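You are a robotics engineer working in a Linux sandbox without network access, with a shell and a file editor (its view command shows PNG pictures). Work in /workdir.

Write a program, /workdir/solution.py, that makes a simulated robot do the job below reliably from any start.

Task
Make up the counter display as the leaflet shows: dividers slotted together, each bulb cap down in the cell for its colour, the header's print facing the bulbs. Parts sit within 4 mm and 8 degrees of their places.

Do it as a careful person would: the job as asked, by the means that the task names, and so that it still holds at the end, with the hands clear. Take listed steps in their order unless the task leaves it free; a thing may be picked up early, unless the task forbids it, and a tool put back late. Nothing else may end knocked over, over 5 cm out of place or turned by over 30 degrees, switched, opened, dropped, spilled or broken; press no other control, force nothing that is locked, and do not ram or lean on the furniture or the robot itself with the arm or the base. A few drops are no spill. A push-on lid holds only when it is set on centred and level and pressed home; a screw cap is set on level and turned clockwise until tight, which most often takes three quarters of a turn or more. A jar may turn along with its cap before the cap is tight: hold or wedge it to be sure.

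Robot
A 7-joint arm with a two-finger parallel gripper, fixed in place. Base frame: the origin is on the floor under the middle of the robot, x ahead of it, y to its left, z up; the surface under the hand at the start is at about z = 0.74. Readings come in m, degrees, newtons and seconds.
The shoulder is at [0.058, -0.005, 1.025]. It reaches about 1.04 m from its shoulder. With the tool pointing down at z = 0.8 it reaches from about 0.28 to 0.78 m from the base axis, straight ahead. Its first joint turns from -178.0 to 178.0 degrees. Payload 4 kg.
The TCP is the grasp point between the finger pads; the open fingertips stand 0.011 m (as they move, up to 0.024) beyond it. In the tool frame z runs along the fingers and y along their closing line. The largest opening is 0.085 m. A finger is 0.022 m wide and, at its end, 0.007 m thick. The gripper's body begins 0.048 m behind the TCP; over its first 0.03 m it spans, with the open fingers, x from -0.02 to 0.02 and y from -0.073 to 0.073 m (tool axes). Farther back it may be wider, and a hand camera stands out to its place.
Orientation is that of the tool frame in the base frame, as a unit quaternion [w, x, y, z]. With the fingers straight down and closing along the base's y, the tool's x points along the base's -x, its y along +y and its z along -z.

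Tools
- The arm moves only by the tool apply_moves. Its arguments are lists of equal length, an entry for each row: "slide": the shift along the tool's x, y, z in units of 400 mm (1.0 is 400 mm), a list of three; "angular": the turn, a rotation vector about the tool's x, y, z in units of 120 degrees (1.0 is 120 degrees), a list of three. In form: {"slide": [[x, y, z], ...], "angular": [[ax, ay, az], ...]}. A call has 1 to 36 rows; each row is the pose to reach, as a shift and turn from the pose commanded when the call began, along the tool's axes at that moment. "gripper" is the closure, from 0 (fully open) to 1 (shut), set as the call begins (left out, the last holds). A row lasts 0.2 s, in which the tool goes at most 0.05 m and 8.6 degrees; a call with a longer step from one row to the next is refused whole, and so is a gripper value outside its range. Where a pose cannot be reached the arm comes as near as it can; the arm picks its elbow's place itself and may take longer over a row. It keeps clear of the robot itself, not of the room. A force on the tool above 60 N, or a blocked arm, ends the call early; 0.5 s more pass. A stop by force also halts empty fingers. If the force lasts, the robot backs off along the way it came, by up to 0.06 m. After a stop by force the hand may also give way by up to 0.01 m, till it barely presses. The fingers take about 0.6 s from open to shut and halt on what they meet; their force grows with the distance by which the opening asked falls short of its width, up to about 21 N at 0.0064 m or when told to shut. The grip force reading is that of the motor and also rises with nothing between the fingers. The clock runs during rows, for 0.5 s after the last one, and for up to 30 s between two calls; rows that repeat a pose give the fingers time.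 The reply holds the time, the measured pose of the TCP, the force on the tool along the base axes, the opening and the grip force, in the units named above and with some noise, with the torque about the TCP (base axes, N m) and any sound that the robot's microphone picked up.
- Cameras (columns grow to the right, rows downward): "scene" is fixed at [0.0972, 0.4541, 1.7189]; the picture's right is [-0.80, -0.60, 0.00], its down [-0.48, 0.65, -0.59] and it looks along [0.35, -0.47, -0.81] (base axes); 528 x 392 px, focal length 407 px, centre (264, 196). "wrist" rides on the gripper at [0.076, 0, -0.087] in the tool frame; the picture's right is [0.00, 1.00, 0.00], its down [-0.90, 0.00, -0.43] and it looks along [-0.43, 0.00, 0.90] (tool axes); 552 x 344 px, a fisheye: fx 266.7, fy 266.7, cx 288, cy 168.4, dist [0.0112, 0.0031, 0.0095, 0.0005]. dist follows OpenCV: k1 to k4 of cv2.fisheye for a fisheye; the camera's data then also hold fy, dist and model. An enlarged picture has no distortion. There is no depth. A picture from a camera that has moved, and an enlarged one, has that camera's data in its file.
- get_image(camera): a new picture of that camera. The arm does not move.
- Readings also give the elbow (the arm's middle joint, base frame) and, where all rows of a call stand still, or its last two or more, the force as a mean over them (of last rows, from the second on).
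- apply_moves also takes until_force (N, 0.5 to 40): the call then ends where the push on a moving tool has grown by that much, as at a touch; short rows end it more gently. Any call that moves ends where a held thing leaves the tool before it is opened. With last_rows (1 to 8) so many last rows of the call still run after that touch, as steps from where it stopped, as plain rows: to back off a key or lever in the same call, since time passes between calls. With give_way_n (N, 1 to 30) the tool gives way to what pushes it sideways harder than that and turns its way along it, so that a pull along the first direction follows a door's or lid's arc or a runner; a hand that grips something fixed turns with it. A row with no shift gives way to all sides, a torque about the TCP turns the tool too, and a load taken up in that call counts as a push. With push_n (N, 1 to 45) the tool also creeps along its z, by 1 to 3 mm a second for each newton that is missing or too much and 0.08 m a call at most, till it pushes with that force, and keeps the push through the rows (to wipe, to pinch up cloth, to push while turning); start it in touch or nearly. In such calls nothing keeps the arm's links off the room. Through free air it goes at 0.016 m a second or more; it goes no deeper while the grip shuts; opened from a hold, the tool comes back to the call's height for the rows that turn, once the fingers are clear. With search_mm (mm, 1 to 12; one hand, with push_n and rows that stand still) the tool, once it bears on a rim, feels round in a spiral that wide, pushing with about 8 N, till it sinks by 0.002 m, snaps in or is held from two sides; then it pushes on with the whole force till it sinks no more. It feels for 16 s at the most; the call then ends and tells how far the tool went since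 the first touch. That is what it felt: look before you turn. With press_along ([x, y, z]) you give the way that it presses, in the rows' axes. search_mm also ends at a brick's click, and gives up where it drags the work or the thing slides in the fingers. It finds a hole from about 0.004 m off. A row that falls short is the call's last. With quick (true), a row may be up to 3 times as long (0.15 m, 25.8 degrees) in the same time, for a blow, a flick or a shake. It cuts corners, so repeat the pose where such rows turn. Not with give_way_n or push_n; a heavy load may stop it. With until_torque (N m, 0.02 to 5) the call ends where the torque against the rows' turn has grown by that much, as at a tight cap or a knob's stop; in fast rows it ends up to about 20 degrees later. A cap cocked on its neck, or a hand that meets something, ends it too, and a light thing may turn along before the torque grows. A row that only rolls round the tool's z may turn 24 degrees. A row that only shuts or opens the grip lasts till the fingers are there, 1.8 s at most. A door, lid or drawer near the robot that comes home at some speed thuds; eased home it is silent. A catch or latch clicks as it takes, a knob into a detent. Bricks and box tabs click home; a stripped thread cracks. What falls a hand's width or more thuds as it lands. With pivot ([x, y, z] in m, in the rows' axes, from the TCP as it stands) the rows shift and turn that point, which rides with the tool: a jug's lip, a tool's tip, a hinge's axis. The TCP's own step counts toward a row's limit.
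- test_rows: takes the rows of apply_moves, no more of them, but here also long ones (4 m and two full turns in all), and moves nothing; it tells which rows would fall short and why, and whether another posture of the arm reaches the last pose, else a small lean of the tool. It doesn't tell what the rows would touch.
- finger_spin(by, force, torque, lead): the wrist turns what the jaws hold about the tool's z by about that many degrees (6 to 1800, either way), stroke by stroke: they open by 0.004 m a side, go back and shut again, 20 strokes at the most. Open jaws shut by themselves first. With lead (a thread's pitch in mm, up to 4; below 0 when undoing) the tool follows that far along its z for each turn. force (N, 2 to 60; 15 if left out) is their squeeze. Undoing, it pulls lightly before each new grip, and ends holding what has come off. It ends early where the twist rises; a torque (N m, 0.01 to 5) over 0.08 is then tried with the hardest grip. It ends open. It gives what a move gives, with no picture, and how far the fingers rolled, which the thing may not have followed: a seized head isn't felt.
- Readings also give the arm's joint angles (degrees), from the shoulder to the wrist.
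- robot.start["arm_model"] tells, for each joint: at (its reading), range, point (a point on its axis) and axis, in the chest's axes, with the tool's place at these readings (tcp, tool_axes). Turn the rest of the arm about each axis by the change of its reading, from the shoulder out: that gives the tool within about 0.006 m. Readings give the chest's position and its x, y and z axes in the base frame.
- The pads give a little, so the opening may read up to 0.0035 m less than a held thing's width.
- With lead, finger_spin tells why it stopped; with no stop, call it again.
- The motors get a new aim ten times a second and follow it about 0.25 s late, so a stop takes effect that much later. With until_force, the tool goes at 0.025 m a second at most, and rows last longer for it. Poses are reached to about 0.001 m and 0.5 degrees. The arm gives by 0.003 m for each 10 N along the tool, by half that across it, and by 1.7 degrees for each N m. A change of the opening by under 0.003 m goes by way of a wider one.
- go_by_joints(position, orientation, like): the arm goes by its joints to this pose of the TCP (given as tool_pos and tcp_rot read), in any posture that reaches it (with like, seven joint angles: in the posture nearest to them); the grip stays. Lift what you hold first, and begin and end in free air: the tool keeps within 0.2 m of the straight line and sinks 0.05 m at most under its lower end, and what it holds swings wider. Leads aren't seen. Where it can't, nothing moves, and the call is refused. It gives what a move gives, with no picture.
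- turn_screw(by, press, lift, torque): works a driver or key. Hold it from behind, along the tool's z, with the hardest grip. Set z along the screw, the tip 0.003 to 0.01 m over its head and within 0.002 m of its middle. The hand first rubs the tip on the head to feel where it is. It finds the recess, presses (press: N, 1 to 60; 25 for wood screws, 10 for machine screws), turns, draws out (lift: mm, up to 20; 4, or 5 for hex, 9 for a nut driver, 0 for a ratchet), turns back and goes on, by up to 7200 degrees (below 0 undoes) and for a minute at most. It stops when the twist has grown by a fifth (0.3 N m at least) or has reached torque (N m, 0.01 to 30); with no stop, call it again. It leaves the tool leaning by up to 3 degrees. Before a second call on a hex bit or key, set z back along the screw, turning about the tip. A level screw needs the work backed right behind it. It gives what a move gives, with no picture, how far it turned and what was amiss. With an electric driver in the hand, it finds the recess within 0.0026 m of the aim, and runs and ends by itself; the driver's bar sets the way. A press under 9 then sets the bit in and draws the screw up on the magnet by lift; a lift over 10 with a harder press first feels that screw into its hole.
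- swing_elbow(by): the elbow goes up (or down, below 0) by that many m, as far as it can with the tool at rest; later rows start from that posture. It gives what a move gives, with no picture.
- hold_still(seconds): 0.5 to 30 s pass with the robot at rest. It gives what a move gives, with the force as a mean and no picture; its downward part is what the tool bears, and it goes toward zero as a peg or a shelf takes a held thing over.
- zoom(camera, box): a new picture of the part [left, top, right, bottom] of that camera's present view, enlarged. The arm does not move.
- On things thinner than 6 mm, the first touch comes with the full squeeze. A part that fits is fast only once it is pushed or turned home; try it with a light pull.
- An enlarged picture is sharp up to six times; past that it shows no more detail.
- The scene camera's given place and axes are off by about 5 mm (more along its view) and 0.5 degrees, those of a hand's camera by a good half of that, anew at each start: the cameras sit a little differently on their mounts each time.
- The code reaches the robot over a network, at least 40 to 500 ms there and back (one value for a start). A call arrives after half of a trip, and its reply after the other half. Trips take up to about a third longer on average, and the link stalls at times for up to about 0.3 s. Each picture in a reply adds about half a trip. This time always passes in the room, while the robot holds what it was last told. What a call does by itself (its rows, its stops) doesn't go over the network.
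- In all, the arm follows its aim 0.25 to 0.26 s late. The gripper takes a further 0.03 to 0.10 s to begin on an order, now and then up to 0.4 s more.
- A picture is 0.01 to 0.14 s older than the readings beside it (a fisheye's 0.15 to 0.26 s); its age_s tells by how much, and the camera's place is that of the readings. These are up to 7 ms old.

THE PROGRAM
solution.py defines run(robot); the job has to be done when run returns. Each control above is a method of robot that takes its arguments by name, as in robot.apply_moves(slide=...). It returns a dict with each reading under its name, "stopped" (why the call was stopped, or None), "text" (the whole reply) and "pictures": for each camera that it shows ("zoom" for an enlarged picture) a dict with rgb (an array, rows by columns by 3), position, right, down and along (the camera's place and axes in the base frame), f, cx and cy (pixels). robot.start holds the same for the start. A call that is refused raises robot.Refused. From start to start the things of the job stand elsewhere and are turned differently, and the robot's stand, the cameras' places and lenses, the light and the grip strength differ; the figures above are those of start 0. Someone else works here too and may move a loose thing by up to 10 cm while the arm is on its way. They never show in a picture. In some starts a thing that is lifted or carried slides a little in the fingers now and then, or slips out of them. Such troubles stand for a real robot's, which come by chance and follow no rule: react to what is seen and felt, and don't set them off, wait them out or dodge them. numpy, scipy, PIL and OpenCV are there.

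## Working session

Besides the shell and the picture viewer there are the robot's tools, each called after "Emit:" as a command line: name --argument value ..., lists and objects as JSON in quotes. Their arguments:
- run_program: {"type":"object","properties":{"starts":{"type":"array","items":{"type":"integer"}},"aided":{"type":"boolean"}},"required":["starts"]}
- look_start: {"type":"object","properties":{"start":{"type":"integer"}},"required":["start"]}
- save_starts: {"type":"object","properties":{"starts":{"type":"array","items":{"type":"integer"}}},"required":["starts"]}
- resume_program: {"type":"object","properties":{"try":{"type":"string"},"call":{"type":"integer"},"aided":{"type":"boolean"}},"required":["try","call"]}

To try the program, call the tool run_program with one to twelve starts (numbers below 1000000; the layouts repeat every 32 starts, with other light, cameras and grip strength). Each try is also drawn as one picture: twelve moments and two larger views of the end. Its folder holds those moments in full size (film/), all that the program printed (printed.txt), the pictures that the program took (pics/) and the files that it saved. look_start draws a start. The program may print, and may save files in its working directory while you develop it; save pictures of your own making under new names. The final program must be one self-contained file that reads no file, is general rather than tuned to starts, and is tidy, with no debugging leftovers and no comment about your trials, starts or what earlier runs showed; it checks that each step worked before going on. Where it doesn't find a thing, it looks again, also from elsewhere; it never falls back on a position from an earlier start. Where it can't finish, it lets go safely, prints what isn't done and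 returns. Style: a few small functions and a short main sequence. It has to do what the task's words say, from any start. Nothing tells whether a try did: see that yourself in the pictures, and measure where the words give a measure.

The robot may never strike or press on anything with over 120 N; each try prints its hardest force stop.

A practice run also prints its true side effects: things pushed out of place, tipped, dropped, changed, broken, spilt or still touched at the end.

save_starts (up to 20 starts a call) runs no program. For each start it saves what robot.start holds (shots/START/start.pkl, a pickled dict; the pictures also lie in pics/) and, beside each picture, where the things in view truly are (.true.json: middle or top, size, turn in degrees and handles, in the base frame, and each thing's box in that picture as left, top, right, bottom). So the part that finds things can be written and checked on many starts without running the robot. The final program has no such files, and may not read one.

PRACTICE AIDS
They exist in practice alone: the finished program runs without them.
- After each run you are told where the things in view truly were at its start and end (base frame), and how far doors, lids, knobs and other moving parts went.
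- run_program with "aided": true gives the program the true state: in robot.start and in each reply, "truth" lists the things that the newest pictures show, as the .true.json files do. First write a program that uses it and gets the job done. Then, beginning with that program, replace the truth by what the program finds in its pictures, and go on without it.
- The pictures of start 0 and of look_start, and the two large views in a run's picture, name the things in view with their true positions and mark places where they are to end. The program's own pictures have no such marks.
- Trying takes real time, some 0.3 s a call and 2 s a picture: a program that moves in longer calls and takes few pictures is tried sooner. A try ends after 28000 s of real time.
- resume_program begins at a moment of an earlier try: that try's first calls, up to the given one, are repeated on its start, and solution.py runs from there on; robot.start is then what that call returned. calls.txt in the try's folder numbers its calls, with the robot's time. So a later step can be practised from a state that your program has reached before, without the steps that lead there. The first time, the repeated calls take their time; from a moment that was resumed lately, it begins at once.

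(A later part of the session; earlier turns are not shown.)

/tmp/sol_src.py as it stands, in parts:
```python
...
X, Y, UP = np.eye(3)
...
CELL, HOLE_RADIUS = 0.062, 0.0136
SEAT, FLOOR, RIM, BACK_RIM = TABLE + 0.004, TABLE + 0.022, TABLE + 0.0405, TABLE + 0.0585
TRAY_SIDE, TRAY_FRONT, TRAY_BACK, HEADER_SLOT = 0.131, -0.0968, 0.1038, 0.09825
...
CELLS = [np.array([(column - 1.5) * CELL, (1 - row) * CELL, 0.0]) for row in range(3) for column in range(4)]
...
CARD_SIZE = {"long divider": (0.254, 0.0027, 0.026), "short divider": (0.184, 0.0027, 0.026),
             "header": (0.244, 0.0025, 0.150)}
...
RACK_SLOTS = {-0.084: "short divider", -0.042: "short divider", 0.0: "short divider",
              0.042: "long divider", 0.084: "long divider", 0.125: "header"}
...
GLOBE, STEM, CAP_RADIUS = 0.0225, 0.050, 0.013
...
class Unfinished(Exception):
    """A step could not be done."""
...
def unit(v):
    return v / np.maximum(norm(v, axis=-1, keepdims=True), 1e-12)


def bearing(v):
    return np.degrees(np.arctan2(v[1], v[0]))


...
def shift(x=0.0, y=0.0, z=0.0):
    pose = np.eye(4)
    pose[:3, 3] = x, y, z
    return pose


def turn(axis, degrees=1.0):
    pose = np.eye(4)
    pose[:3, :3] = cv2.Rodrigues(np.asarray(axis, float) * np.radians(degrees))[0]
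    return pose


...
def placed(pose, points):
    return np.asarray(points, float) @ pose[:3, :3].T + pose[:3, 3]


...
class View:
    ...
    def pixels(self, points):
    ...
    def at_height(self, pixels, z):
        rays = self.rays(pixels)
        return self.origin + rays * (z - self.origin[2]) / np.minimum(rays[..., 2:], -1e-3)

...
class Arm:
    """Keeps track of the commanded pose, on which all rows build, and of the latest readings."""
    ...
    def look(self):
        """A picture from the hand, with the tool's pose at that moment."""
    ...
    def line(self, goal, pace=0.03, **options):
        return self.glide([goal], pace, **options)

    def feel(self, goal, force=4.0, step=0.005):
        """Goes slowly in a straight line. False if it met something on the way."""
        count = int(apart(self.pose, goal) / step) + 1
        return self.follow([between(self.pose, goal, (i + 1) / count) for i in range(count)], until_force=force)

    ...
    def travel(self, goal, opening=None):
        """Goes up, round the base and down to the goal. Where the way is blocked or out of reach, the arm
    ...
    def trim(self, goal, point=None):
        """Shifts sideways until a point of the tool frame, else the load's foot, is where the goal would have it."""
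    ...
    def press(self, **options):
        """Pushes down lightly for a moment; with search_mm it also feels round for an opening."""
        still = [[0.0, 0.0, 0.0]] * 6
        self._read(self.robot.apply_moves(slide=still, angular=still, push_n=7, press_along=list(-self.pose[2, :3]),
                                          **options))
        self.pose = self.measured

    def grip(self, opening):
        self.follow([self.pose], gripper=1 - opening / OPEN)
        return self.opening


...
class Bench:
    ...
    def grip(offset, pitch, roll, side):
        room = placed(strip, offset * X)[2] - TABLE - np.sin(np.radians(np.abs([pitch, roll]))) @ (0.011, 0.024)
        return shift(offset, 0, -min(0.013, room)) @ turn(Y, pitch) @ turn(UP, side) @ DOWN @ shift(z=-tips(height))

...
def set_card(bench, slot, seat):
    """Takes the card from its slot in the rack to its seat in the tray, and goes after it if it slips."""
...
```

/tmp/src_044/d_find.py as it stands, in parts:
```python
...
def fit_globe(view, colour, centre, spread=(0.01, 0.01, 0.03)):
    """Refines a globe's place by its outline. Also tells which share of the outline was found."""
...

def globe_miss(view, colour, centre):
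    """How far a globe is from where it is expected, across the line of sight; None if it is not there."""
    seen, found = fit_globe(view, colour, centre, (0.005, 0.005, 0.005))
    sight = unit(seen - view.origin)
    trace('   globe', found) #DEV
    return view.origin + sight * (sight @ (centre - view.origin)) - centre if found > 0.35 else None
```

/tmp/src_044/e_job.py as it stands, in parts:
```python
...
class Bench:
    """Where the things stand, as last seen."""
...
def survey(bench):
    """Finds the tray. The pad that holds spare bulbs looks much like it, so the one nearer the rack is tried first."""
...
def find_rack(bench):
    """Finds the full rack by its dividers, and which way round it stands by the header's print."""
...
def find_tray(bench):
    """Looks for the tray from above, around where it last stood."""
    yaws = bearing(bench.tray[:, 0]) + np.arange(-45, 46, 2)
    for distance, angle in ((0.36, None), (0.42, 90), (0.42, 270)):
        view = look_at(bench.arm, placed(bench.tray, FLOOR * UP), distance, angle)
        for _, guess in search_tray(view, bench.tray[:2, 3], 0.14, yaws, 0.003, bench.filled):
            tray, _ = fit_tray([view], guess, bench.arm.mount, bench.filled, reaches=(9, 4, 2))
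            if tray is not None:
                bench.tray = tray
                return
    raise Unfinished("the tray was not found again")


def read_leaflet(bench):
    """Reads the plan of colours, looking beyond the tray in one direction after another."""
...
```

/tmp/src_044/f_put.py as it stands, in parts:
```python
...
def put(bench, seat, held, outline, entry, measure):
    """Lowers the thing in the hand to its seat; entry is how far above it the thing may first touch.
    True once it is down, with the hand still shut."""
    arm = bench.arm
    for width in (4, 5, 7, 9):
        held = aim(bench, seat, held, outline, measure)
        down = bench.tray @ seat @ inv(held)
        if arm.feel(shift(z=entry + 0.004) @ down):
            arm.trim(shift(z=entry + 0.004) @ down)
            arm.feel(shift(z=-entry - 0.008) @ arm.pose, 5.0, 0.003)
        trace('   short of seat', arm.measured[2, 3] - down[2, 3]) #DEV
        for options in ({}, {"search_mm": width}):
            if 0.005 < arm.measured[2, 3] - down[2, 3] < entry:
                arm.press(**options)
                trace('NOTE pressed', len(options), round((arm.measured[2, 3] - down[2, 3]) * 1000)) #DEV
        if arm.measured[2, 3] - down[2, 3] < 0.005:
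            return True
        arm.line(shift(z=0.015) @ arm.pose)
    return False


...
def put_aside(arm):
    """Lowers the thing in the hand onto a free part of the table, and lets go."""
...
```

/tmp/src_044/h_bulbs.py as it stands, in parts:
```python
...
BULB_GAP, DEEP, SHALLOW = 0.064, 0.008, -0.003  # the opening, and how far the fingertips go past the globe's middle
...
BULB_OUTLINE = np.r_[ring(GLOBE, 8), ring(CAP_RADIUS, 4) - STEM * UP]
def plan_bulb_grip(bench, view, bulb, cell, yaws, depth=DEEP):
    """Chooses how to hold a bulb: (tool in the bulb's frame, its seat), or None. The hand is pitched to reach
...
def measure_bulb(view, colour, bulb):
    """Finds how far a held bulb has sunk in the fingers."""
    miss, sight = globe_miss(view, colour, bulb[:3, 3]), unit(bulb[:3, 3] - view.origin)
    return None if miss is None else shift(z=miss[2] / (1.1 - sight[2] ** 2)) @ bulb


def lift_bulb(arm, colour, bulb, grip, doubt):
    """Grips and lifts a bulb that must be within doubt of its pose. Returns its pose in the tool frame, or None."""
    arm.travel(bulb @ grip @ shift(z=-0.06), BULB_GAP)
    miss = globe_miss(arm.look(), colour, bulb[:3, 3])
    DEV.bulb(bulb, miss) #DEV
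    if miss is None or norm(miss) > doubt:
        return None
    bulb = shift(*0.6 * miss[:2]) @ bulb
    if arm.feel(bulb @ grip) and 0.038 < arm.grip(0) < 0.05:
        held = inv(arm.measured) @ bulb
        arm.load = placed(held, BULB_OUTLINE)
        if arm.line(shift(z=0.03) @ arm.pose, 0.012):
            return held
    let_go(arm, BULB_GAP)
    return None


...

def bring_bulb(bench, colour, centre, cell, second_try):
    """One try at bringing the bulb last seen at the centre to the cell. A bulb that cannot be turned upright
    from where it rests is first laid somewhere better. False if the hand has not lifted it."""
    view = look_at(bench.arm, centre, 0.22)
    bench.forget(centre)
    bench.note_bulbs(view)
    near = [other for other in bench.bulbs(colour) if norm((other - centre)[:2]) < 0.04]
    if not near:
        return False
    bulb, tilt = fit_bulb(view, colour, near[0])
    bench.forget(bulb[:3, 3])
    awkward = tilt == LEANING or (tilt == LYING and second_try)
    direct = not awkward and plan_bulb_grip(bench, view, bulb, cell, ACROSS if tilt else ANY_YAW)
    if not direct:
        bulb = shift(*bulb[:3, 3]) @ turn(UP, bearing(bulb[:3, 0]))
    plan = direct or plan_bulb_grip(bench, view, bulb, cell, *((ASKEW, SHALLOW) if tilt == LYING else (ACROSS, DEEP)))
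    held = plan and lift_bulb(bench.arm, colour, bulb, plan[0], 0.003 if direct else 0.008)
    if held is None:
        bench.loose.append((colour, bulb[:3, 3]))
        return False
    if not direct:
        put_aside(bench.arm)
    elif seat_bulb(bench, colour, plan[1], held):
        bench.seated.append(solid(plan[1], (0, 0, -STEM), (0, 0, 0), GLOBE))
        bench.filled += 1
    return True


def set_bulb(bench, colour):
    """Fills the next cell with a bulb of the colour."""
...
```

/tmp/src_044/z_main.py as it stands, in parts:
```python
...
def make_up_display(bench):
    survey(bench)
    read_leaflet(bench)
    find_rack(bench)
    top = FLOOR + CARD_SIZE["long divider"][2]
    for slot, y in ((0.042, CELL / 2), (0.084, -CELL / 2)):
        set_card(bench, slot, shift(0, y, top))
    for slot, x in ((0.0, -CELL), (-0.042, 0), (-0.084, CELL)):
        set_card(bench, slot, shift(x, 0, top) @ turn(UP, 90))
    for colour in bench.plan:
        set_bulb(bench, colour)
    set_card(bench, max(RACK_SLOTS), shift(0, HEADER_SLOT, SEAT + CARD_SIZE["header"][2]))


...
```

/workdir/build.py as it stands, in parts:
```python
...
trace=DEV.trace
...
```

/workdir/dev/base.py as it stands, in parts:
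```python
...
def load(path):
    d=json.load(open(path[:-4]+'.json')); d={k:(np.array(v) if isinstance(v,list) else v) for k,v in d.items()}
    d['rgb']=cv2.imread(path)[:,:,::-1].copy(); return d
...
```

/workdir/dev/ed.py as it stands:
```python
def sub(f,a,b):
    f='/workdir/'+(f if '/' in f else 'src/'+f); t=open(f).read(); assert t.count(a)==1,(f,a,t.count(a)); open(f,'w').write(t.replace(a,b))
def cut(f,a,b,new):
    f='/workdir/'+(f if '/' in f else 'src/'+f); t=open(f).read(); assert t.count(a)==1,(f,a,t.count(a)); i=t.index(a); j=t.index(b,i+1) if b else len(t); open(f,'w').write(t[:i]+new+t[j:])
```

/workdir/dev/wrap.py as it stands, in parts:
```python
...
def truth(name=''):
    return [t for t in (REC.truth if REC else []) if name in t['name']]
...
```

```bash
cd /workdir && cat src/g_cards.py src/i_seat.py && cat build.py && ls dev && cat dev/t_end.py dev/x_header.py
```

```text
# ---------------------------------------------------------------- dividers and header

CARD_GAP = 0.019
# How a card is pinched: the grip's depth, the depth of the line that the hand leans about, its leans, its opening.
PINCHES = {"header": (0.014, 0.007, range(-18, 19, 3), CARD_GAP), "standing": (0.011, 0.016, range(-30, 31, 3), CARD_GAP),
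           "lying": (0.011, 0.026, (-50, -45), 0.031)}
ASTRIDE = shift(0, 0.009, -0.018)  # from the pinch to where the fingers have both edges of a lying divider between them
GRIP_OFFSETS = {"long divider": np.arange(-0.091, 0.1, 0.013), "short divider": (-0.062, -0.014, 0, 0.014, 0.062),
                "header": np.arange(-0.108, 0.11, 0.012)}


def card_outline(kind):
    length, _, height = CARD_SIZE[kind]
    return strokes(box(-length / 2, length / 2, -height, 0), 8)[:, 0] @ turn(X, 90)[:3, :3].T


def plan_card_grip(bench, slot, card, seat, pinch):
    """Chooses how to hold a card: (tool in the card's frame, the hand's lean across the card, its seat), or None.
    The lean keeps the hand off the header or brings the card within reach; the card follows it once lifted."""
    kind, (depth, hinge, rolls, opening) = RACK_SLOTS[slot], PINCHES[pinch]
    length, _, height = CARD_SIZE[kind]
    at_card, at_tray = bench.obstacles(slot), bench.obstacles(slot, walls=False)
    wide, narrow = hand_outline(opening), hand_outline(CARD_GAP)
    outline, rise = card_outline(kind), HOVER - seat[2, 3] + height

    def poses(offset, side, pitch, roll, flip):
        grip = shift(offset, 0, -depth) @ turn(Y, pitch) @ turn(UP, side) @ DOWN @ shift(z=-tips(0))
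        return grip, shift(z=-hinge) @ turn(X, roll) @ shift(z=hinge), seat @ turn(UP, flip)

    def costs(offset, side, pitch, roll, flip):
        yield 60 * abs(offset) + 0.7 * abs(pitch) + 0.6 * abs(roll)
        yield 500 * abs(offset) if kind == "header" else sight(offset, side, pitch)
        yield placing(offset, side, pitch, flip)
        grip, lean, place = poses(offset, side, pitch, roll, flip)
        pick = card @ lean @ (ASTRIDE if pinch == "lying" else shift()) @ grip
        yield max(strain(pick), strain(pick @ shift(z=-0.045)), strain(shift(z=0.03) @ pick))
        yield abs(twist(pick) - twist(bench.tray @ place @ grip)) / 60
        yield crowding(np.r_[placed(pick, wide), placed(pick @ shift(z=-0.045), wide),
                             placed(shift(z=0.03) @ card @ lean, outline)], at_card)

    @functools.cache
    def sight(offset, side, pitch):
        grip = poses(offset, side, pitch, 0, 0)[0]
        end = max(placed(inv(grip), [length / 2 * X, -length / 2 * X]), key=lambda point: point[0])
        slant = np.degrees(np.arctan2(CAMERA[0] - end[0], end[2] - CAMERA[2]))
        return 0.3 * abs(slant - 3) if -6 < slant < 25 else 25

    @functools.cache
    def placing(offset, side, pitch, flip):
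        grip, _, place = poses(offset, side, pitch, 0, flip)
        down = bench.tray @ place @ grip
        return max(strain(down), strain(shift(z=rise) @ down)) + crowding(placed(down, narrow), at_tray)

    best = cheapest(itertools.product(GRIP_OFFSETS[kind], (0, 180), range(-35, 36, 5), rolls,
                                      (0,) if kind == "header" else (0, 180)), costs)
    return best and poses(*best)


def find_header_end(bench, slot):
    """Looks closely at one end of the header, as neither shows once the hand is over its middle."""
    card = bench.card(slot)
    for target in sorted(placed(card, [0.087 * X, -0.087 * X]), key=lambda point: -norm(point - bench.tray[:3, 3])):
        view = look_at(bench.arm, target, 0.17)
        seen = fit_card(view, "header", card)
        seen = seen if seen is None else fit_ends(view, "header", seen)
        DEV.card(seen, "header") #DEV
        if seen is not None:
            bench.rack = seen @ inv(card) @ bench.rack
            return True
    return False


def search_dividers(view, bench, yaws):
    """Finds the rack by its dividers. Its last place is favoured, lest a missing one pass for a shift by one slot."""
    found = [(favour * score, rack) for half, favour in ((0.01, 1.2), (0.14, 1.0))
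             for score, rack in search_rack(view, bench.slots[:-1], bench.rack[:2, 3], half, yaws, 0.002)]
    return sorted(found, key=lambda entry: -entry[0])


def find_card(bench, slot):
    """Looks for the rack from above, by the cards that are still in it."""
    header, yaws = RACK_SLOTS[slot] == "header", bearing(bench.rack[:, 0]) + np.arange(-40, 41, 2)
    if header and find_header_end(bench, slot):
        return True
    ahead = placed(bench.card(slot), -0.03 * header * Y)
    for distance, angle in ((0.28, None), (0.36, 90), (0.36, 270)):
        view = look_at(bench.arm, ahead, distance, angle)
        found = search_header(view, ahead[:2], yaws) if header else search_dividers(view, bench, yaws)
        trace('   rack', [round(float(s), 2) for s, _ in found], found and apart(found[0][1], bench.rack)) #DEV
        if found and found[0][0] > 0.27:
            bench.rack = found[0][1]
            if not header or find_header_end(bench, slot):
                return True
    return False


def lift_card(arm, kind, pose, held):
    """Pinches a card at the tool's pose and lifts it; held is the card's pose in the tool frame. True if it came."""
    if arm.feel(pose) and 0.0012 < arm.grip(0) < 0.009:
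        arm.load = placed(held, card_outline(kind))
        if arm.line(shift(z=0.03) @ arm.pose, 0.008):
            return True
    let_go(arm, CARD_GAP)
    return False


def take_card(bench, slot, seat):
    """Lifts the card out of the rack. Returns its seat and its pose in the tool frame, or None."""
    arm, kind = bench.arm, RACK_SLOTS[slot]
    if not find_card(bench, slot):
        return None
    plan = plan_card_grip(bench, slot, bench.card(slot), seat, "header" if kind == "header" else "standing")
    if plan is None:
        raise Unfinished(f"a {kind} is out of reach")
    grip, lean, place = plan
    arm.travel(bench.card(slot) @ lean @ grip @ shift(z=-0.045), CARD_GAP)
    view = arm.look()
    card = fit_card(view, kind, bench.card(slot))
    if card is None or apart(card, bench.card(slot)) > 0.01:
        return None
    seen = None if kind == "header" else fit_ends(view, kind, card)
    card = card if seen is None else seen
    DEV.card(card, kind) #DEV
    bench.rack = card @ inv(bench.card(slot)) @ bench.rack
    return (place, inv(grip)) if lift_card(arm, kind, card @ lean @ grip, inv(grip)) else None


# ---------------------------------------------------------------- seating the cards

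def stands_seated(bench, kind, seat):
    """Looks from the side, where a raised end shows as a shift of the divider's top edge."""
    card = bench.tray @ seat
    target = min(placed(card, [0.13 * Y, -0.13 * Y]), key=lambda point: abs(norm(point - SHOULDER) - 0.5))
    view = look_at(bench.arm, target, 0.19)
    tray, _ = fit_tray([view], bench.tray, bench.arm.mount)
    card = card if tray is None else tray @ seat
    seen = fit_card(view, kind, card)
    ends = np.outer((-0.5, 0.5), CARD_SIZE[kind][0] * X)
    trace('   seated ends', None if seen is None else (placed(inv(card) @ seen, ends)[:, 1] * 1000).round(1)) #DEV
    return seen is not None and np.abs(placed(inv(card) @ seen, ends)[:, 1]).max() < 0.007


def seat_divider(bench, kind, seat, held):
    """Puts the divider in the hand into the tray, and lifts it again if it is not down at both ends."""
    arm, entry = bench.arm, RIM - FLOOR if kind == "long divider" else CARD_SIZE[kind][2]
    for _ in range(3):
        if not put(bench, seat, held, card_outline(kind), entry, lambda view, card: fit_ends(view, kind, card)):
            break
        released = arm.measured
        let_go(arm, 0.013)
        if stands_seated(bench, kind, seat):
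            return
        trace('NOTE divider not seated') #DEV
        arm.travel(released @ shift(z=-0.045), CARD_GAP)
        if not lift_card(arm, kind, released, held):
            raise Slipped(f"a {kind} could not be lifted again")
    raise Unfinished(f"a {kind} would not go in")


def ease_header_in(bench, seat, held):
    """Lowers the header before the tray's back wall, leans it on the wall and eases it down into the slot. Where a
    corner bears on the slot's end, the moment about the bottom edge tells which way to go. True once it is down."""
    arm, (along, back) = bench.arm, bench.tray[:3, :2].T
    down = bench.tray @ seat @ inv(held)
    lever = down[:3, 3] - placed(bench.tray @ seat, -CARD_SIZE["header"][2] * UP)
    before = shift(*(BACK_RIM - SEAT - 0.006) * UP - 0.005 * back) @ down
    if not arm.feel(before, 2.5):
        return False
    arm.trim(before)
    arm.line(shift(*0.009 * back) @ arm.pose, 0.003)
    for _ in range(40):
        offset = (arm.measured - down)[:3, 3]
        if offset[2] < 0.024 or abs(offset @ along) > 0.015:
            break
        arm.follow([shift(z=-0.002) @ arm.pose] * 3)
        moment = (arm.torque + np.cross(lever, arm.force)) @ back
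        trace('   header at', ((arm.measured - down)[:3, 3] @ bench.tray[:3, :3] * 1000).round(1), arm.force, round(moment, 2)) #DEV
        if arm.force[2] > 5 or (arm.force[2] > 1.5 and abs(moment) > 0.22):
            trace('NOTE header sidestep', np.sign(moment)) #DEV
            lifted = shift(z=0.004) @ arm.pose
            arm.follow([lifted] + [shift(*0.004 * np.sign(moment) * along) @ lifted] * 2)
    arm.feel(shift(z=-0.028) @ arm.pose)
    trace('   short of seat', arm.measured[2, 3] - down[2, 3]) #DEV
    return arm.measured[2, 3] - down[2, 3] < 0.012


def seat_header(bench, seat, held):
    """Puts the header in the hand into its slot, and checks that its print shows behind the bulbs."""
    arm = bench.arm
    for _ in range(4):
        aim(bench, seat, held, card_outline("header"), lambda view, card: None)
        if ease_header_in(bench, seat, held):
            let_go(arm, 0.013)
            view = look_along(arm, bench.tray @ shift(0, -CELL, FLOOR) @ turn(UP, 90), 0.36)
            trace('NOTE header print', print_share(view, bench.tray @ seat)) #DEV
            if print_share(view, bench.tray @ seat) < 0.2:
                raise Unfinished("the header's print is not seen behind the bulbs")
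            return
        arm.line(shift(z=0.04) @ arm.pose, 0.01)
    raise Unfinished("the header would not go in")


def set_card(bench, slot, seat):
    """Takes the card from its slot in the rack to its seat in the tray, and goes after it if it slips."""
    kind = RACK_SLOTS[slot]
    for attempt in range(8):
        try:
            strip = find_stray(bench, slot) if attempt and kind != "header" else None
            taken = take_card(bench, slot, seat) if strip is None else take_stray(bench, slot, strip, seat)
            if taken is None:
                continue
            seat_header(bench, *taken) if kind == "header" else seat_divider(bench, kind, *taken)
            bench.slots.remove(slot)
            bench.seated.append(card_solid(kind, seat, 0.0))
            return
        except Slipped:
            trace('NOTE card slipped') #DEV
            let_go(bench.arm, CARD_GAP)
    raise Unfinished(f"a {kind} could not be taken")
import sys; sys.path.insert(0,'/workdir/dev')
from lib import source
if len(sys.argv)>1 and sys.argv[1]=='final':
    t=source()
else:
    t=source(True)+(open(sys.argv[1]).read() if len(sys.argv)>1 else '')
    t+='''

import sys; sys.path.insert(0,'/workdir/dev')
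import wrap as DEV
trace=DEV.trace
_run=run
def run(robot):
    import traceback,time
    t0=time.time()
    try: _run(DEV.Rec(robot))
    except Exception: traceback.print_exc(file=sys.stdout)
    print('calls',DEV.REC.n,'real s',round(time.time()-t0))
'''
compile(t,'solution.py','exec'); open('/workdir/solution.py','w').write(t); print(len(t.splitlines()),'lines')
__pycache__
base.py
cal1.py
col.py
div1.py
ed.py
ev.py
lib.py
mk_bulbs.py
mock.py
reach.py
resume.py
sheet.py
t_a.py
t_b.py
t_card.py
t_cast.py
t_cast2.py
t_end.py
t_fall.py
t_find.py
t_finger.py
t_full.py
t_grope.py
t_leaf.py
t_lean.py
t_lying.py
t_pad.py
t_print.py
t_scene.py
t_scene2.py
t_scene3.py
t_slips.py
t_spot.py
t_stray.py
t_tilt.py
t_tilthist.py
t_tray.py
t_wb.py
wrap.py
x_cards.py
x_drop.py
x_flip.py
x_header.py
x_pinch.py
x_resume.py
x_scan.py
x_start.py
x_survey.py
from lib import *
m=module()
for r in map(int,sys.argv[1:]):
  for d in sorted(glob.glob(f'/workdir/runs/{r:03d}*/rec.pkl')):
    f=open(d,'rb'); T=None
    while True:
        try: x=pickle.load(f)
        except EOFError: break
        if x[3].get('truth') and x[3]['pictures']: T=x[3]['truth']
    if not T: continue
    t=[t for t in T if 'tray' in t['name']]
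    if not t: print(d,'no tray'); continue
    I=np.linalg.inv(m.standing(*t[0]['centre'][:2],t[0]['yaw'])@m.shift(0,-0.0039)); out=[]; nb=0; worst=[0,0]
    for t in T:
        p=m.placed(I,t['centre'])
        if 'bulb' in t['name']:
            e=min(np.linalg.norm(p[:2]-c[:2]) for c in m.CELLS); nb+=1
            if e<0.03:
                worst=np.maximum(worst,[e*1000,t['tilt']])
                if e>0.0025 or t['tilt']>4 or abs(p[2]-.78)>.0015: out.append((t['name'][:5],round(e*1000,1),t['tilt'],round(p[2],3)))
        elif t['tilt']>3: out.append((t['name'],t['tilt']))
    print(d.split('/')[-2],nb,np.round(worst,1),out)


def run(robot):
    bench = Bench(Arm(robot)); arm=bench.arm
    survey(bench); read_leaflet(bench); find_rack(bench)
    seat=shift(0, HEADER_SLOT, SEAT + CARD_SIZE["header"][2])
    place,held=take_card(bench,0.125,seat)
    for err,tilt in ((0,0),(0.005,0),(-0.005,0),(0,3),(0.01,0),(0,-3),(-0.01,0),(0.003,0)):
        h=held@shift(err)@turn(Y,tilt); n=DEV.REC.n
        aim(bench, seat, h, card_outline("header"), lambda view, card: None)
        ok=ease_header_in(bench,seat,h); print(err,tilt,ok,DEV.REC.n-n,((arm.measured-bench.tray@seat@inv(held))[:3,3]@bench.tray[:3,:3]*1000).round(1))
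        arm.line(shift(z=0.06) @ arm.pose, 0.01)
    seat_header(bench,seat,held)
```

```bash
cd /workdir && cat dev/ed.py dev/t_lean.py dev/lib.py dev/wrap.py && cat lg.sh
```

```text
def sub(f,a,b):
    f='/workdir/'+(f if '/' in f else 'src/'+f); t=open(f).read(); assert t.count(a)==1,(f,a,t.count(a)); open(f,'w').write(t.replace(a,b))
def cut(f,a,b,new):
    f='/workdir/'+(f if '/' in f else 'src/'+f); t=open(f).read(); assert t.count(a)==1,(f,a,t.count(a)); i=t.index(a); j=t.index(b,i+1) if b else len(t); open(f,'w').write(t[:i]+new+t[j:])
from lib import *
from multiprocessing import Pool
m=module()
PLAN=[dict(g='green',r='red',y='yellow',b='blue')[c] for c in 'grybbgryybgr']
def one(d):
    L=open(d.replace('rec.pkl','log.txt')).read(); t=re.search(r'TRAY \[(.*?)\] (\S+) \[(.*?)\]( \[(.*?)\])?',L)
    if not t: return []
    mount=np.array(t[3].split(),float); gains=np.array(t[5].split(),float) if t[5] else 1.0
    rel=[int(x) for x in re.findall(r"#(\d+) get_image[^\n]*\n   globe[^\n]*\n   seated miss",L)]
    f=open(d,'rb'); out=[]
    while True:
        try: x=pickle.load(f)
        except EOFError: break
        if not rel or x[0]<rel[0] or 'wrist' not in x[3]['pictures']: continue
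        T=x[3].get('truth'); t=[t for t in T or [] if 'tray' in t['name']]
        if not t: continue
        true=m.standing(*t[0]['centre'][:2],t[0]['yaw'])@m.shift(0,-0.0039); p=x[3]['pictures']['wrist']
        if np.linalg.norm((p['position']-true[:3,3])[:2])>0.2: continue
        p['rgb']=cv2.imdecode(p['rgb'],1); v=m.View(p,mount,gains); k=min(12,sum(n<=x[0] for n in rel))
        tray,_=m.fit_tray([v],true,mount,k)
        if tray is None: out.append((x[0] in rel,-1)+(np.nan,)*7); continue
        for t in T:
            if 'bulb' not in t['name']: continue
            q=m.placed(np.linalg.inv(true),t['centre']); e=[np.linalg.norm(q[:2]-c[:2]) for c in m.CELLS]; i=int(np.argmin(e))
            if e[i]>0.02 or q[2]>0.785: continue
            c=m.placed(tray,m.CELLS[i]+(m.SEAT+m.STEM)*m.UP); px=v.pixels(c)
            if not v.shows(px,10,m.FINGER_ROW+(60 if x[0] in rel else -10)): continue
            seen,found=m.fit_globe(v,PLAN[i],c,(0.005,0.005,0.005)); off=(v.at_height(v.pixels(seen),c[2])-c)*1000
            ang=np.degrees(np.arccos(m.unit(v.origin-c)[2])); rad=m.unit((c-v.origin)*[1,1,0])
            out.append((x[0] in rel,i,t['tilt'],found,np.linalg.norm(off),ang,v.origin[2]-c[2],off@rad,'gryb'.index(PLAN[i][0])))
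    return out
ds=[d for r in (42,44) for d in sorted(glob.glob(f'/workdir/runs/{r:03d}*/rec.pkl'))]+[f'/workdir/runs/{x}/rec.pkl' for x in('033_start35','033_start37','033_start38','038_start46','038_start76')]
with Pool(2) as p: R=np.array([o for r in p.map(one,ds) for o in r],float)
np.save('/tmp/lean.npy',R)
import sys,glob,json,types,time,pickle,re,os
sys.path.insert(0,'/workdir/dev')
import numpy as np, cv2
from base import load
from reach import truth
def source(dev=False):
    t=''.join(open(f).read() for f in sorted(glob.glob('/workdir/src/[a-z]_*.py')))
    if not dev: return ''.join(l for l in t.splitlines(True) if '#DEV' not in l)
    return t
def module(dev=False):
    m=types.ModuleType('sol'); open('/tmp/sol_src.py','w').write(source(dev)); 
    if dev: m.trace=print; import wrap; m.DEV=wrap
    exec(compile(source(dev),'/tmp/sol_src.py','exec'),m.__dict__); return m
def shots(): return sorted(int(x.split('/')[-1]) for x in glob.glob('/workdir/shots/*'))
def record(run,start='*'):
    d=glob.glob(f'/workdir/runs/{run:03d}_start{start}')[0]; f=open(d+'/rec.pkl','rb'); out=[]
    while True:
        try: out.append(pickle.load(f))
        except EOFError: break
    for r in out:
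        for p in r[3]['pictures'].values(): p['rgb']=cv2.imdecode(p['rgb'],1)
    return out
def pics(rec,cam='wrist'): return [(r[0],r[3]['pictures'][cam]) for r in rec[1:] if cam in r[3]['pictures']]
import cv2,pickle,sys,time,numpy as np
np.set_printoptions(precision=4,suppress=True,linewidth=200)
LOG=None; REC=None
def trace(*a):
    global LOG
    if LOG is None: LOG=open('log.txt','w')
    print(*a,file=LOG,flush=True)
def truth(name=''):
    return [t for t in (REC.truth if REC else []) if name in t['name']]
class Rec:
    def __init__(s,robot):
        global REC; REC=s
        s._r=robot; s.start=robot.start; s.Refused=robot.Refused; s.n=0; s.f=open('rec.pkl','wb'); s._save('start',{},robot.start); s.truth=robot.start.get('truth',[]); s.t0=time.time()
    def _save(s,name,kw,r):
        q={k:v for k,v in r.items() if k!='pictures'}; q['pictures']={c:{k:(v if k!='rgb' else cv2.imencode('.png',v)[1]) for k,v in p.items()} for c,p in r.get('pictures',{}).items()}
        pickle.dump((s.n,name,kw,q),s.f); s.f.flush()
    def __getattr__(s,name):
        f=getattr(s._r,name)
        def call(**kw):
            r=f(**kw); s.n+=1; s._save(name,kw,r)
            if r.get('truth'): s.truth=r['truth']
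            extra=[x for x in r['text'].split('\n') if x.split(':')[0] not in ('clock','tool_pos','tcp_rot','force','torque','gripper_width','grip_force','joint angles','elbow','chest position','chest axes','mean force','truth') and 'joints allow' not in x and x.strip()]
            o={k:(round(v,3) if isinstance(v,float) else v) for k,v in kw.items() if k not in('slide','angular')}
            if 'slide' in kw: o['rows']=len(kw['slide'])
            trace(f"  #{s.n} {name} {o} t={r.get('clock')} p={r.get('tool_pos')} F={r.get('force')} T={r.get('torque')} w={r.get('gripper_width')} g={r.get('grip_force')} j={[round(x) for x in r.get('joint angles',[])]}",r.get('stopped') or '',' | '.join(extra)[:300])
            return r
        return call
def near(name,p):
    T=truth(name)
    return min(T,key=lambda t:np.linalg.norm(np.array(t['centre'])-p)) if T else None
def card(c,kind):
    if c is None: return
    h=0.075 if kind=='header' else 0.013; m=c[:3,3]-c[:3,2]*h; t=near(kind,m)
    if t: trace('   TRUE card err mm',np.round((np.array(t['centre'])-m)@c[:3,:3]*1000,1),'yaw',round((t['yaw']-np.degrees(np.arctan2(c[1,0],c[0,0]))+90)%180-90,1),'tilt',t['tilt'])
def bulb(b,miss):
    m=b[:3,3]-b[:3,2]*0.014; t=near('bulb',m); tilt=round(np.degrees(np.arccos(min(1,b[2,2]))))
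    if tilt: trace('NOTE lying bulb at',b[:3,3].round(3),'cap toward',round(np.degrees(np.arctan2(-b[1,2],-b[0,2]))))
    trace('   low look miss',None if miss is None else (miss*1000).round(1),'z',b[2,3].round(4))
    if t and np.linalg.norm(np.array(t['centre'])-m)<0.02: trace('   TRUE bulb err mm',np.round((np.array(t['centre'])-m)*1000,1),'tilt',t['tilt'],'yaw',t['yaw'])
def held(tool,h,seen):
    c=tool@h; t=near('',c[:3,3]-[0,0,0.014] if h[2,3]>-1 else 0)
    for name,dz in (('divider',0.013),('header',0.075),('bulb',0.014)):
        m=c[:3,3]-c[:3,2]*dz; t=near(name,m)
        if t and np.linalg.norm(np.array(t['centre'])-m)<0.02:
            trace('   TRUE held',name,'moved in hand mm (tool axes)',np.round((np.array(t['centre'])-m)@tool[:3,:3]*1000,1),'left after look',None if seen is None else np.round((np.array(t['centre'])-seen[:3,3]+seen[:3,2]*dz)@tool[:3,:3]*1000,1),'tilt',t['tilt'])
def strip(score,c,kind):
    if c is None: trace('   strip none',score); return
    t=near(kind,c[:3,3]); trace('NOTE strip',round(float(score),2),c[:3,3].round(3),'top toward',round(np.degrees(np.arctan2(c[1,1],c[0,1]))),'slope',round(np.degrees(c[2,0]),1))
    if t: trace('   TRUE strip err mm',np.round((np.array(t['centre'])-c[:3,3])@c[:3,:3]*1000,1),t)
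#!/bin/bash
# lg.sh run from to : compact log between call numbers
f=runs/$1/log.txt
awk -v a=${2:-0} -v b=${3:-9999} '/^  #/{n=substr($1,2)+0} n>=a&&n<=b' $f | sed -e 's/ j=\[[^]]*\]//' -e 's/apply_moves/mv/' -e "s/get_image {'camera': 'wrist'}.*/img/" -e 's/ T=\[[^]]*\]//' -e "s/'//g" -e 's/until_force/uf/' -e 's/the force on the tool changed by as much as was asked/force/' -e 's/; the commanded pose is now the measured one//' -e 's/np.float64//g' | cut -c1-${4:-200}
```

```bash
cd /workdir && cat > /tmp/e1.py <<'EOF'
import sys; sys.path.insert(0,'/workdir/dev')
from ed import *
sub('f_put.py','''        for options in ({}, {"search_mm": width}):''','''        for options in ({}, {}, {"search_mm": width}):''')
sub('e_job.py','''    """Looks for the tray from above, around where it last stood."""
    yaws = bearing(bench.tray[:, 0]) + np.arange(-45, 46, 2)
    for distance, angle in ((0.36, None), (0.42, 90), (0.42, 270)):
''','''    """Looks for the tray from above, around where it last stood. Returns the view that showed it."""
    yaws = bearing(bench.tray[:, 0]) + np.arange(-45, 46, 2)
    for distance, angle in ((0.33, None), (0.42, 90), (0.42, 270)):
''')
sub('e_job.py','''                bench.tray = tray
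                return
    raise Unfinished("the tray was not found again")''','''                bench.tray = tray
                return view
    raise Unfinished("the tray was not found again")''')
sub('d_find.py','''def globe_miss(view, colour, centre):''','''def globe_lean(view, colour, centre):
    """How far to the side of its place the globe of a bulb in a cell is; None if it is not there."""
    seen, found = fit_globe(view, colour, fit_globe(view, colour, centre, (0.005, 0.005, 0.005))[0], (0.003, 0.003, 0.003))
    return (view.at_height(view.pixels(seen), centre[2] + 0.0015) - centre) * [1, 1, 0] if found > 0.35 else None


def globe_miss(view, colour, centre):''')
cut('h_bulbs.py','def lift_bulb(','def bring_bulb(','''def reach_for_bulb(arm, colour, bulb, grip, doubt):
    """Puts the open fingers round a bulb that must be within doubt of its pose. Returns its refined pose, or None."""
    arm.travel(bulb @ grip @ shift(z=-0.06), BULB_GAP)
    miss = globe_miss(arm.look(), colour, bulb[:3, 3])
    DEV.bulb(bulb, miss) #DEV
    if miss is None or norm(miss) > doubt:
        return None
    bulb = shift(*0.6 * miss[:2]) @ bulb
    if arm.feel(bulb @ grip):
        return bulb
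    let_go(arm, BULB_GAP)
    return None


def lift_bulb(arm, colour, bulb, grip, doubt):
    """Grips and lifts a bulb. Returns its pose in the tool frame, or None."""
    bulb = reach_for_bulb(arm, colour, bulb, grip, doubt)
    if bulb is None:
        return None
    if 0.038 < arm.grip(0) < 0.05:
        held = inv(arm.measured) @ bulb
        arm.load = placed(held, BULB_OUTLINE)
        if arm.line(shift(z=0.03) @ arm.pose, 0.012):
            return held
    let_go(arm, BULB_GAP)
    return None


def seat_bulb(bench, colour, seat, held):
    """Puts the bulb in the hand into its cell. True if it stays there once it is let go."""
    arm = bench.arm
    if not put(bench, seat, held, BULB_OUTLINE, FLOOR - SEAT, lambda view, bulb: measure_bulb(view, colour, bulb)):
        put_aside(arm)
        return False
    trace('   off centre', ((arm.measured @ held - bench.tray @ seat)[:3, 3] * 1000).round(1)) #DEV
    arm.trim(bench.tray @ seat @ inv(held), held[:3, 3])
    let_go(arm, 2 * GLOBE + 0.005)
    miss = globe_miss(arm.look(), colour, (bench.tray @ seat)[:3, 3])
    trace('   seated miss', None if miss is None else (miss * 1000).round(1)) #DEV
    return miss is not None and norm(miss) < 0.009


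''')
t=open('/workdir/src/h_bulbs.py').read()
t+='''

def straighten(bench, view, colour, cell, lean):
    """Stands up a bulb that leans in its hole: the closing fingers push it one way, then the hand draws it the other."""
    arm, upright = bench.arm, bench.tray @ shift(*cell + (SEAT + STEM) * UP)
    plan = plan_bulb_grip(bench, view, upright, cell, range(45, 360, 90), 0.003)
    if plan and reach_for_bulb(arm, colour, shift(*lean) @ upright, plan[0], 0.004) is not None:
        down = upright @ plan[0]
        arm.line(arm.pose @ shift(y=(inv(arm.measured) @ down)[1, 3]), 0.003)
        arm.grip(0)
        arm.trim(down, np.zeros(3))
        arm.press()
        let_go(arm, 2 * GLOBE + 0.005)


def check_bulbs(bench):
    """Looks at the filled cells from above until every bulb stands upright in its own."""
    for limit in np.linspace(0.003, 0.0045, 7):
        view = find_tray(bench)
        leans = [globe_lean(view, colour, placed(bench.tray, cell + (SEAT + STEM) * UP))
                 for colour, cell in zip(bench.plan, CELLS[:bench.filled])]
        trace('   leans', [None if lean is None else round(float(norm(lean)) * 1000, 1) for lean in leans]) #DEV
        if all(lean is not None and norm(lean) < limit for lean in leans):
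            return
        worst = np.argmax([0 if lean is None else norm(lean) for lean in leans])
        if leans[worst] is not None and norm(leans[worst]) >= limit:
            trace('NOTE straighten', worst, (leans[worst] * 1000).round(1)) #DEV
            straighten(bench, view, bench.plan[worst], CELLS[worst], leans[worst])
    raise Unfinished("a bulb does not stand upright in its cell")
'''
open('/workdir/src/h_bulbs.py','w').write(t)
sub('z_main.py','''    for colour in bench.plan:
        set_bulb(bench, colour)
''','''    for row in np.reshape(bench.plan, (3, 4)):
        for colour in row:
            set_bulb(bench, colour)
        check_bulbs(bench)
''')
EOF
python /tmp/e1.py && cat > dev/x_tilt.py <<'EOF'


_let_go = let_go
PUSH = [None]
def let_go(arm, width):
    if PUSH[0] is not None and len(arm.load) == len(BULB_OUTLINE):
        x = unit(arm.pose[:3, 0] * [1, 1, 0]); y = arm.pose[:3, 1]
        a, b = PUSH[0]; PUSH[0] = None
        arm.line(shift(*a * x) @ arm.pose, 0.002)
        if b:
            arm.load = arm.load[:0]
            arm.grip(0.05)
            arm.line(shift(*b * y) @ arm.pose, 0.002)
    _let_go(arm, width)

def run(robot):
    bench = Bench(Arm(robot)); arm=bench.arm
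    survey(bench); read_leaflet(bench); find_rack(bench)
    top = FLOOR + CARD_SIZE["long divider"][2]
    for slot, y in ((0.042, CELL / 2), (0.084, -CELL / 2)):
        set_card(bench, slot, shift(0, y, top))
    for slot, x in ((0.0, -CELL), (-0.042, 0), (-0.084, CELL)):
        set_card(bench, slot, shift(x, 0, top) @ turn(UP, 90))
    pushes = iter([(0.006, 0), (-0.008, 0), (0, 0.009), (0.005, -0.008), (-0.006, 0), (0.009, 0), None, (0, -0.01), None, (0.007, 0), None, (-0.007, 0)])
    def show():
        I = inv(bench.tray)
        print([(t['name'][:3], round(1000 * min(norm(placed(I, t['centre'])[:2] - c[:2]) for c in CELLS), 1), t['tilt']) for t in DEV.truth('bulb') if norm(placed(I, t['centre'])[:2]) < 0.13 and t['tilt'] > 2])
    for row in np.reshape(bench.plan, (3, 4)):
        for colour in row:
            PUSH[0] = next(pushes)
            set_bulb(bench, colour)
        find_tray(bench); show()
        check_bulbs(bench); show()
    set_card(bench, max(RACK_SLOTS), shift(0, HEADER_SLOT, SEAT + CARD_SIZE["header"][2]))
EOF
python build.py dev/x_tilt.py
```

```text
1575 lines
```

Emit:
run_program --starts '[160,162,186]' --aided true

```text
start 160: the program ran to its end; ended at 385 s after 186 calls; force stops 0; side effects: none; picture: runs/045_start160/film.png
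truly, at the start (base frame, m): display tray middle [0.551, -0.004, 0.769], turned -90.0 degrees; long divider middle [0.588, 0.308, 0.761], turned -91.0 degrees; long divider middle [0.63, 0.307, 0.761], turned -91.0 degrees; short divider middle [0.462, 0.311, 0.761], turned -91.0 degrees; short divider middle [0.504, 0.31, 0.761], turned -91.0 degrees; short divider middle [0.546, 0.309, 0.761], turned -91.0 degrees; header card middle [0.669, 0.306, 0.823], turned -91.0 degrees; yellow party bulb middle [0.586, -0.468, 0.776], turned -158.0 degrees; blue party bulb middle [0.653, -0.403, 0.776], turned -90.0 degrees; green party bulb middle [0.306, -0.331, 0.776], turned -177.0 degrees; red party bulb middle [0.327, -0.252, 0.776], turned -65.0 degrees; blue party bulb middle [0.475, -0.336, 0.78], turned -90.0 degrees; green party bulb middle [0.369, -0.408, 0.776], turned 4.0 degrees; red party bulb middle [0.475, -0.212, 0.78], turned -90.0 degrees; yellow party bulb middle [0.351, -0.102, 0.776], turned 152.0 degrees; green party bulb middle [0.639, -0.277, 0.776], turned 79.0 degrees
truly, at the end (base frame, m): display tray middle [0.554, -0.006, 0.769], turned -90.0 degrees; long divider middle [0.582, -0.005, 0.775], turned -90.0 degrees; long divider middle [0.52, -0.006, 0.775], turned -90.0 degrees; short divider middle [0.55, -0.068, 0.775], turned -178.0 degrees; short divider middle [0.551, -0.006, 0.775], turned -179.0 degrees; short divider middle [0.551, 0.056, 0.775], turned -179.0 degrees; header card middle [0.669, 0.305, 0.823], turned -91.0 degrees; yellow party bulb middle [0.586, -0.468, 0.776], turned -158.0 degrees; blue party bulb middle [0.653, -0.403, 0.776], turned -90.0 degrees; green party bulb middle [0.306, -0.331, 0.776],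 turned -177.0 degrees; red party bulb middle [0.327, -0.252, 0.776], turned -65.0 degrees; blue party bulb middle [0.614, -0.097, 0.781], turned -59.0 degrees; green party bulb middle [0.369, -0.408, 0.776], turned 4.0 degrees; red party bulb middle [0.613, 0.025, 0.78], turned -91.0 degrees; yellow party bulb middle [0.608, -0.04, 0.78], turned 164.0 degrees; green party bulb middle [0.614, 0.087, 0.78], turned 95.0 degrees
[('blu', np.float64(1.8), 8), ('yel', np.float64(6.1), 14)]
Traceback (most recent call last):
  File "solution.py", line 1573, in run
    try: _run(DEV.Rec(robot))
         ~~~~^^^^^^^^^^^^^^^^
  File "solution.py", line 1562, in run
    check_bulbs(bench); show()
    ~~~~~~~~~~~^^^^^^^
  File "solution.py", line 1257, in check_bulbs
    raise Unfinished("a bulb does not stand upright in its cell")
<run_path>.Unfinished: a bulb does not stand upright in its cell
calls 186 real s 283

start 162: the program ran to its end; ended at 323 s after 184 calls; force stops 0; side effects: none; picture: runs/045_start162/film.png
truly, at the start (base frame, m): display tray middle [0.367, 0.421, 0.769], turned -56.0 degrees; long divider middle [0.22, 0.688, 0.761], turned -36.0 degrees; long divider middle [0.244, 0.722, 0.761], turned -36.0 degrees; short divider middle [0.146, 0.586, 0.761], turned -36.0 degrees; short divider middle [0.17, 0.62, 0.761], turned -36.0 degrees; short divider middle [0.195, 0.654, 0.761], turned -36.0 degrees; header card middle [0.268, 0.754, 0.823], turned -36.0 degrees; yellow party bulb middle [0.59, 0.233, 0.78], turned -46.0 degrees; blue party bulb middle [0.459, 0.057, 0.776], turned 156.0 degrees; green party bulb middle [0.731, 0.051, 0.776], turned 134.0 degrees; red party bulb middle [0.529, 0.01, 0.776],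 turned -145.0 degrees; blue party bulb middle [0.615, 0.414, 0.776], turned 146.0 degrees; green party bulb middle [0.718, 0.257, 0.776], turned -157.0 degrees; red party bulb middle [0.267, 0.159, 0.776], turned -3.0 degrees; yellow party bulb middle [0.685, -0.016, 0.776], turned -31.0 degrees; green party bulb middle [0.376, 0.114, 0.776], turned -157.0 degrees
truly, at the end (base frame, m): display tray middle [0.365, 0.421, 0.769], turned -55.0 degrees; long divider middle [0.387, 0.438, 0.775], turned -55.0 degrees; long divider middle [0.336, 0.402, 0.775], turned -55.0 degrees; short divider middle [0.397, 0.368, 0.775], turned -145.0 degrees; short divider middle [0.362, 0.42, 0.775], turned -146.0 degrees; short divider middle [0.326, 0.471, 0.775], turned -145.0 degrees; header card middle [0.268, 0.753, 0.823], turned -36.0 degrees; yellow party bulb middle [0.59, 0.233, 0.78], turned -46.0 degrees; blue party bulb middle [0.459, 0.057, 0.776], turned 156.0 degrees; green party bulb middle [0.731, 0.051, 0.776], turned 134.0 degrees; red party bulb middle [0.529, 0.01, 0.776], turned -145.0 degrees; blue party bulb middle [0.462, 0.379, 0.78], turned 167.0 degrees; green party bulb middle [0.718, 0.257, 0.776], turned -157.0 degrees; red party bulb middle [0.267, 0.159, 0.776], turned -3.0 degrees; yellow party bulb middle [0.685, -0.016, 0.776], turned -31.0 degrees; green party bulb middle [0.36, 0.531, 0.78], turned -106.0 degrees
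[('blu', np.float64(4.5), 10)]
Traceback (most recent call last):
  File "solution.py", line 1573, in run
    try: _run(DEV.Rec(robot))
         ~~~~^^^^^^^^^^^^^^^^
  File "solution.py", line 1562, in run
    check_bulbs(bench); show()
    ~~~~~~~~~~~^^^^^^^
  File "solution.py", line 1257, in check_bulbs
    raise Unfinished("a bulb does not stand upright in its cell")
<run_path>.Unfinished: a bulb does not stand upright in its cell
calls 184 real s 261

start 186: the program ran to its end; ended at 355 s after 189 calls; force stops 0; side effects: none; picture: runs/045_start186/film.png
truly, at the start (base frame, m): display tray middle [0.387, 0.393, 0.769], turned 135.0 degrees; long divider middle [0.224, 0.657, 0.761], turned -19.0 degrees; long divider middle [0.238, 0.697, 0.761], turned -19.0 degrees; short divider middle [0.183, 0.538, 0.761], turned -19.0 degrees; short divider middle [0.197, 0.578, 0.761], turned -19.0 degrees; short divider middle [0.21, 0.617, 0.761], turned -19.0 degrees; header card middle [0.251, 0.734, 0.823], turned -19.0 degrees; yellow party bulb middle [0.661, 0.449, 0.776], turned -130.0 degrees; blue party bulb middle [0.469, 0.102, 0.776], turned 177.0 degrees; green party bulb middle [0.732, 0.169, 0.78], turned -45.0 degrees; red party bulb middle [0.791, 0.263, 0.776], turned 24.0 degrees; blue party bulb middle [0.394, 0.143, 0.776], turned -64.0 degrees; green party bulb middle [0.568, 0.042, 0.776], turned -17.0 degrees; red party bulb middle [0.526, 0.552, 0.776], turned -51.0 degrees; yellow party bulb middle [0.735, 0.332, 0.776], turned -147.0 degrees; green party bulb middle [0.644, 0.081, 0.78], turned -45.0 degrees
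truly, at the end (base frame, m): display tray middle [0.392, 0.393, 0.769], turned 135.0 degrees; long divider middle [0.373, 0.372, 0.775], turned -45.0 degrees; long divider middle [0.416, 0.417, 0.775], turned -45.0 degrees; short divider middle [0.351, 0.439, 0.775], turned 46.0 degrees; short divider middle [0.395, 0.395, 0.775], turned -134.0 degrees; short divider middle [0.438, 0.351, 0.775], turned -134.0 degrees; header card middle [0.251, 0.734, 0.823], turned -19.0 degrees; yellow party bulb middle [0.329, 0.374, 0.78], turned -116.0 degrees; blue party bulb middle [0.469, 0.102, 0.776], turned 177.0 degrees; green party bulb middle [0.732, 0.169, 0.78], turned -45.0 degrees; red party bulb middle [0.791, 0.263, 0.776], turned 24.0 degrees; blue party bulb middle [0.282, 0.418, 0.781], turned -50.0 degrees; green party bulb middle [0.416, 0.285, 0.78], turned 13.0 degrees; red party bulb middle [0.372, 0.329, 0.78], turned -67.0 degrees; yellow party bulb middle [0.735, 0.332, 0.776], turned -147.0 degrees; green party bulb middle [0.644, 0.081, 0.78], turned -45.0 degrees
[('blu', np.float64(2.9), 9)]
Traceback (most recent call last):
  File "solution.py", line 1573, in run
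    try: _run(DEV.Rec(robot))
         ~~~~^^^^^^^^^^^^^^^^
  File "solution.py", line 1562, in run
    check_bulbs(bench); show()
    ~~~~~~~~~~~^^^^^^^
  File "solution.py", line 1257, in check_bulbs
    raise Unfinished("a bulb does not stand upright in its cell")
<run_path>.Unfinished: a bulb does not stand upright in its cell
calls 189 real s 277
```

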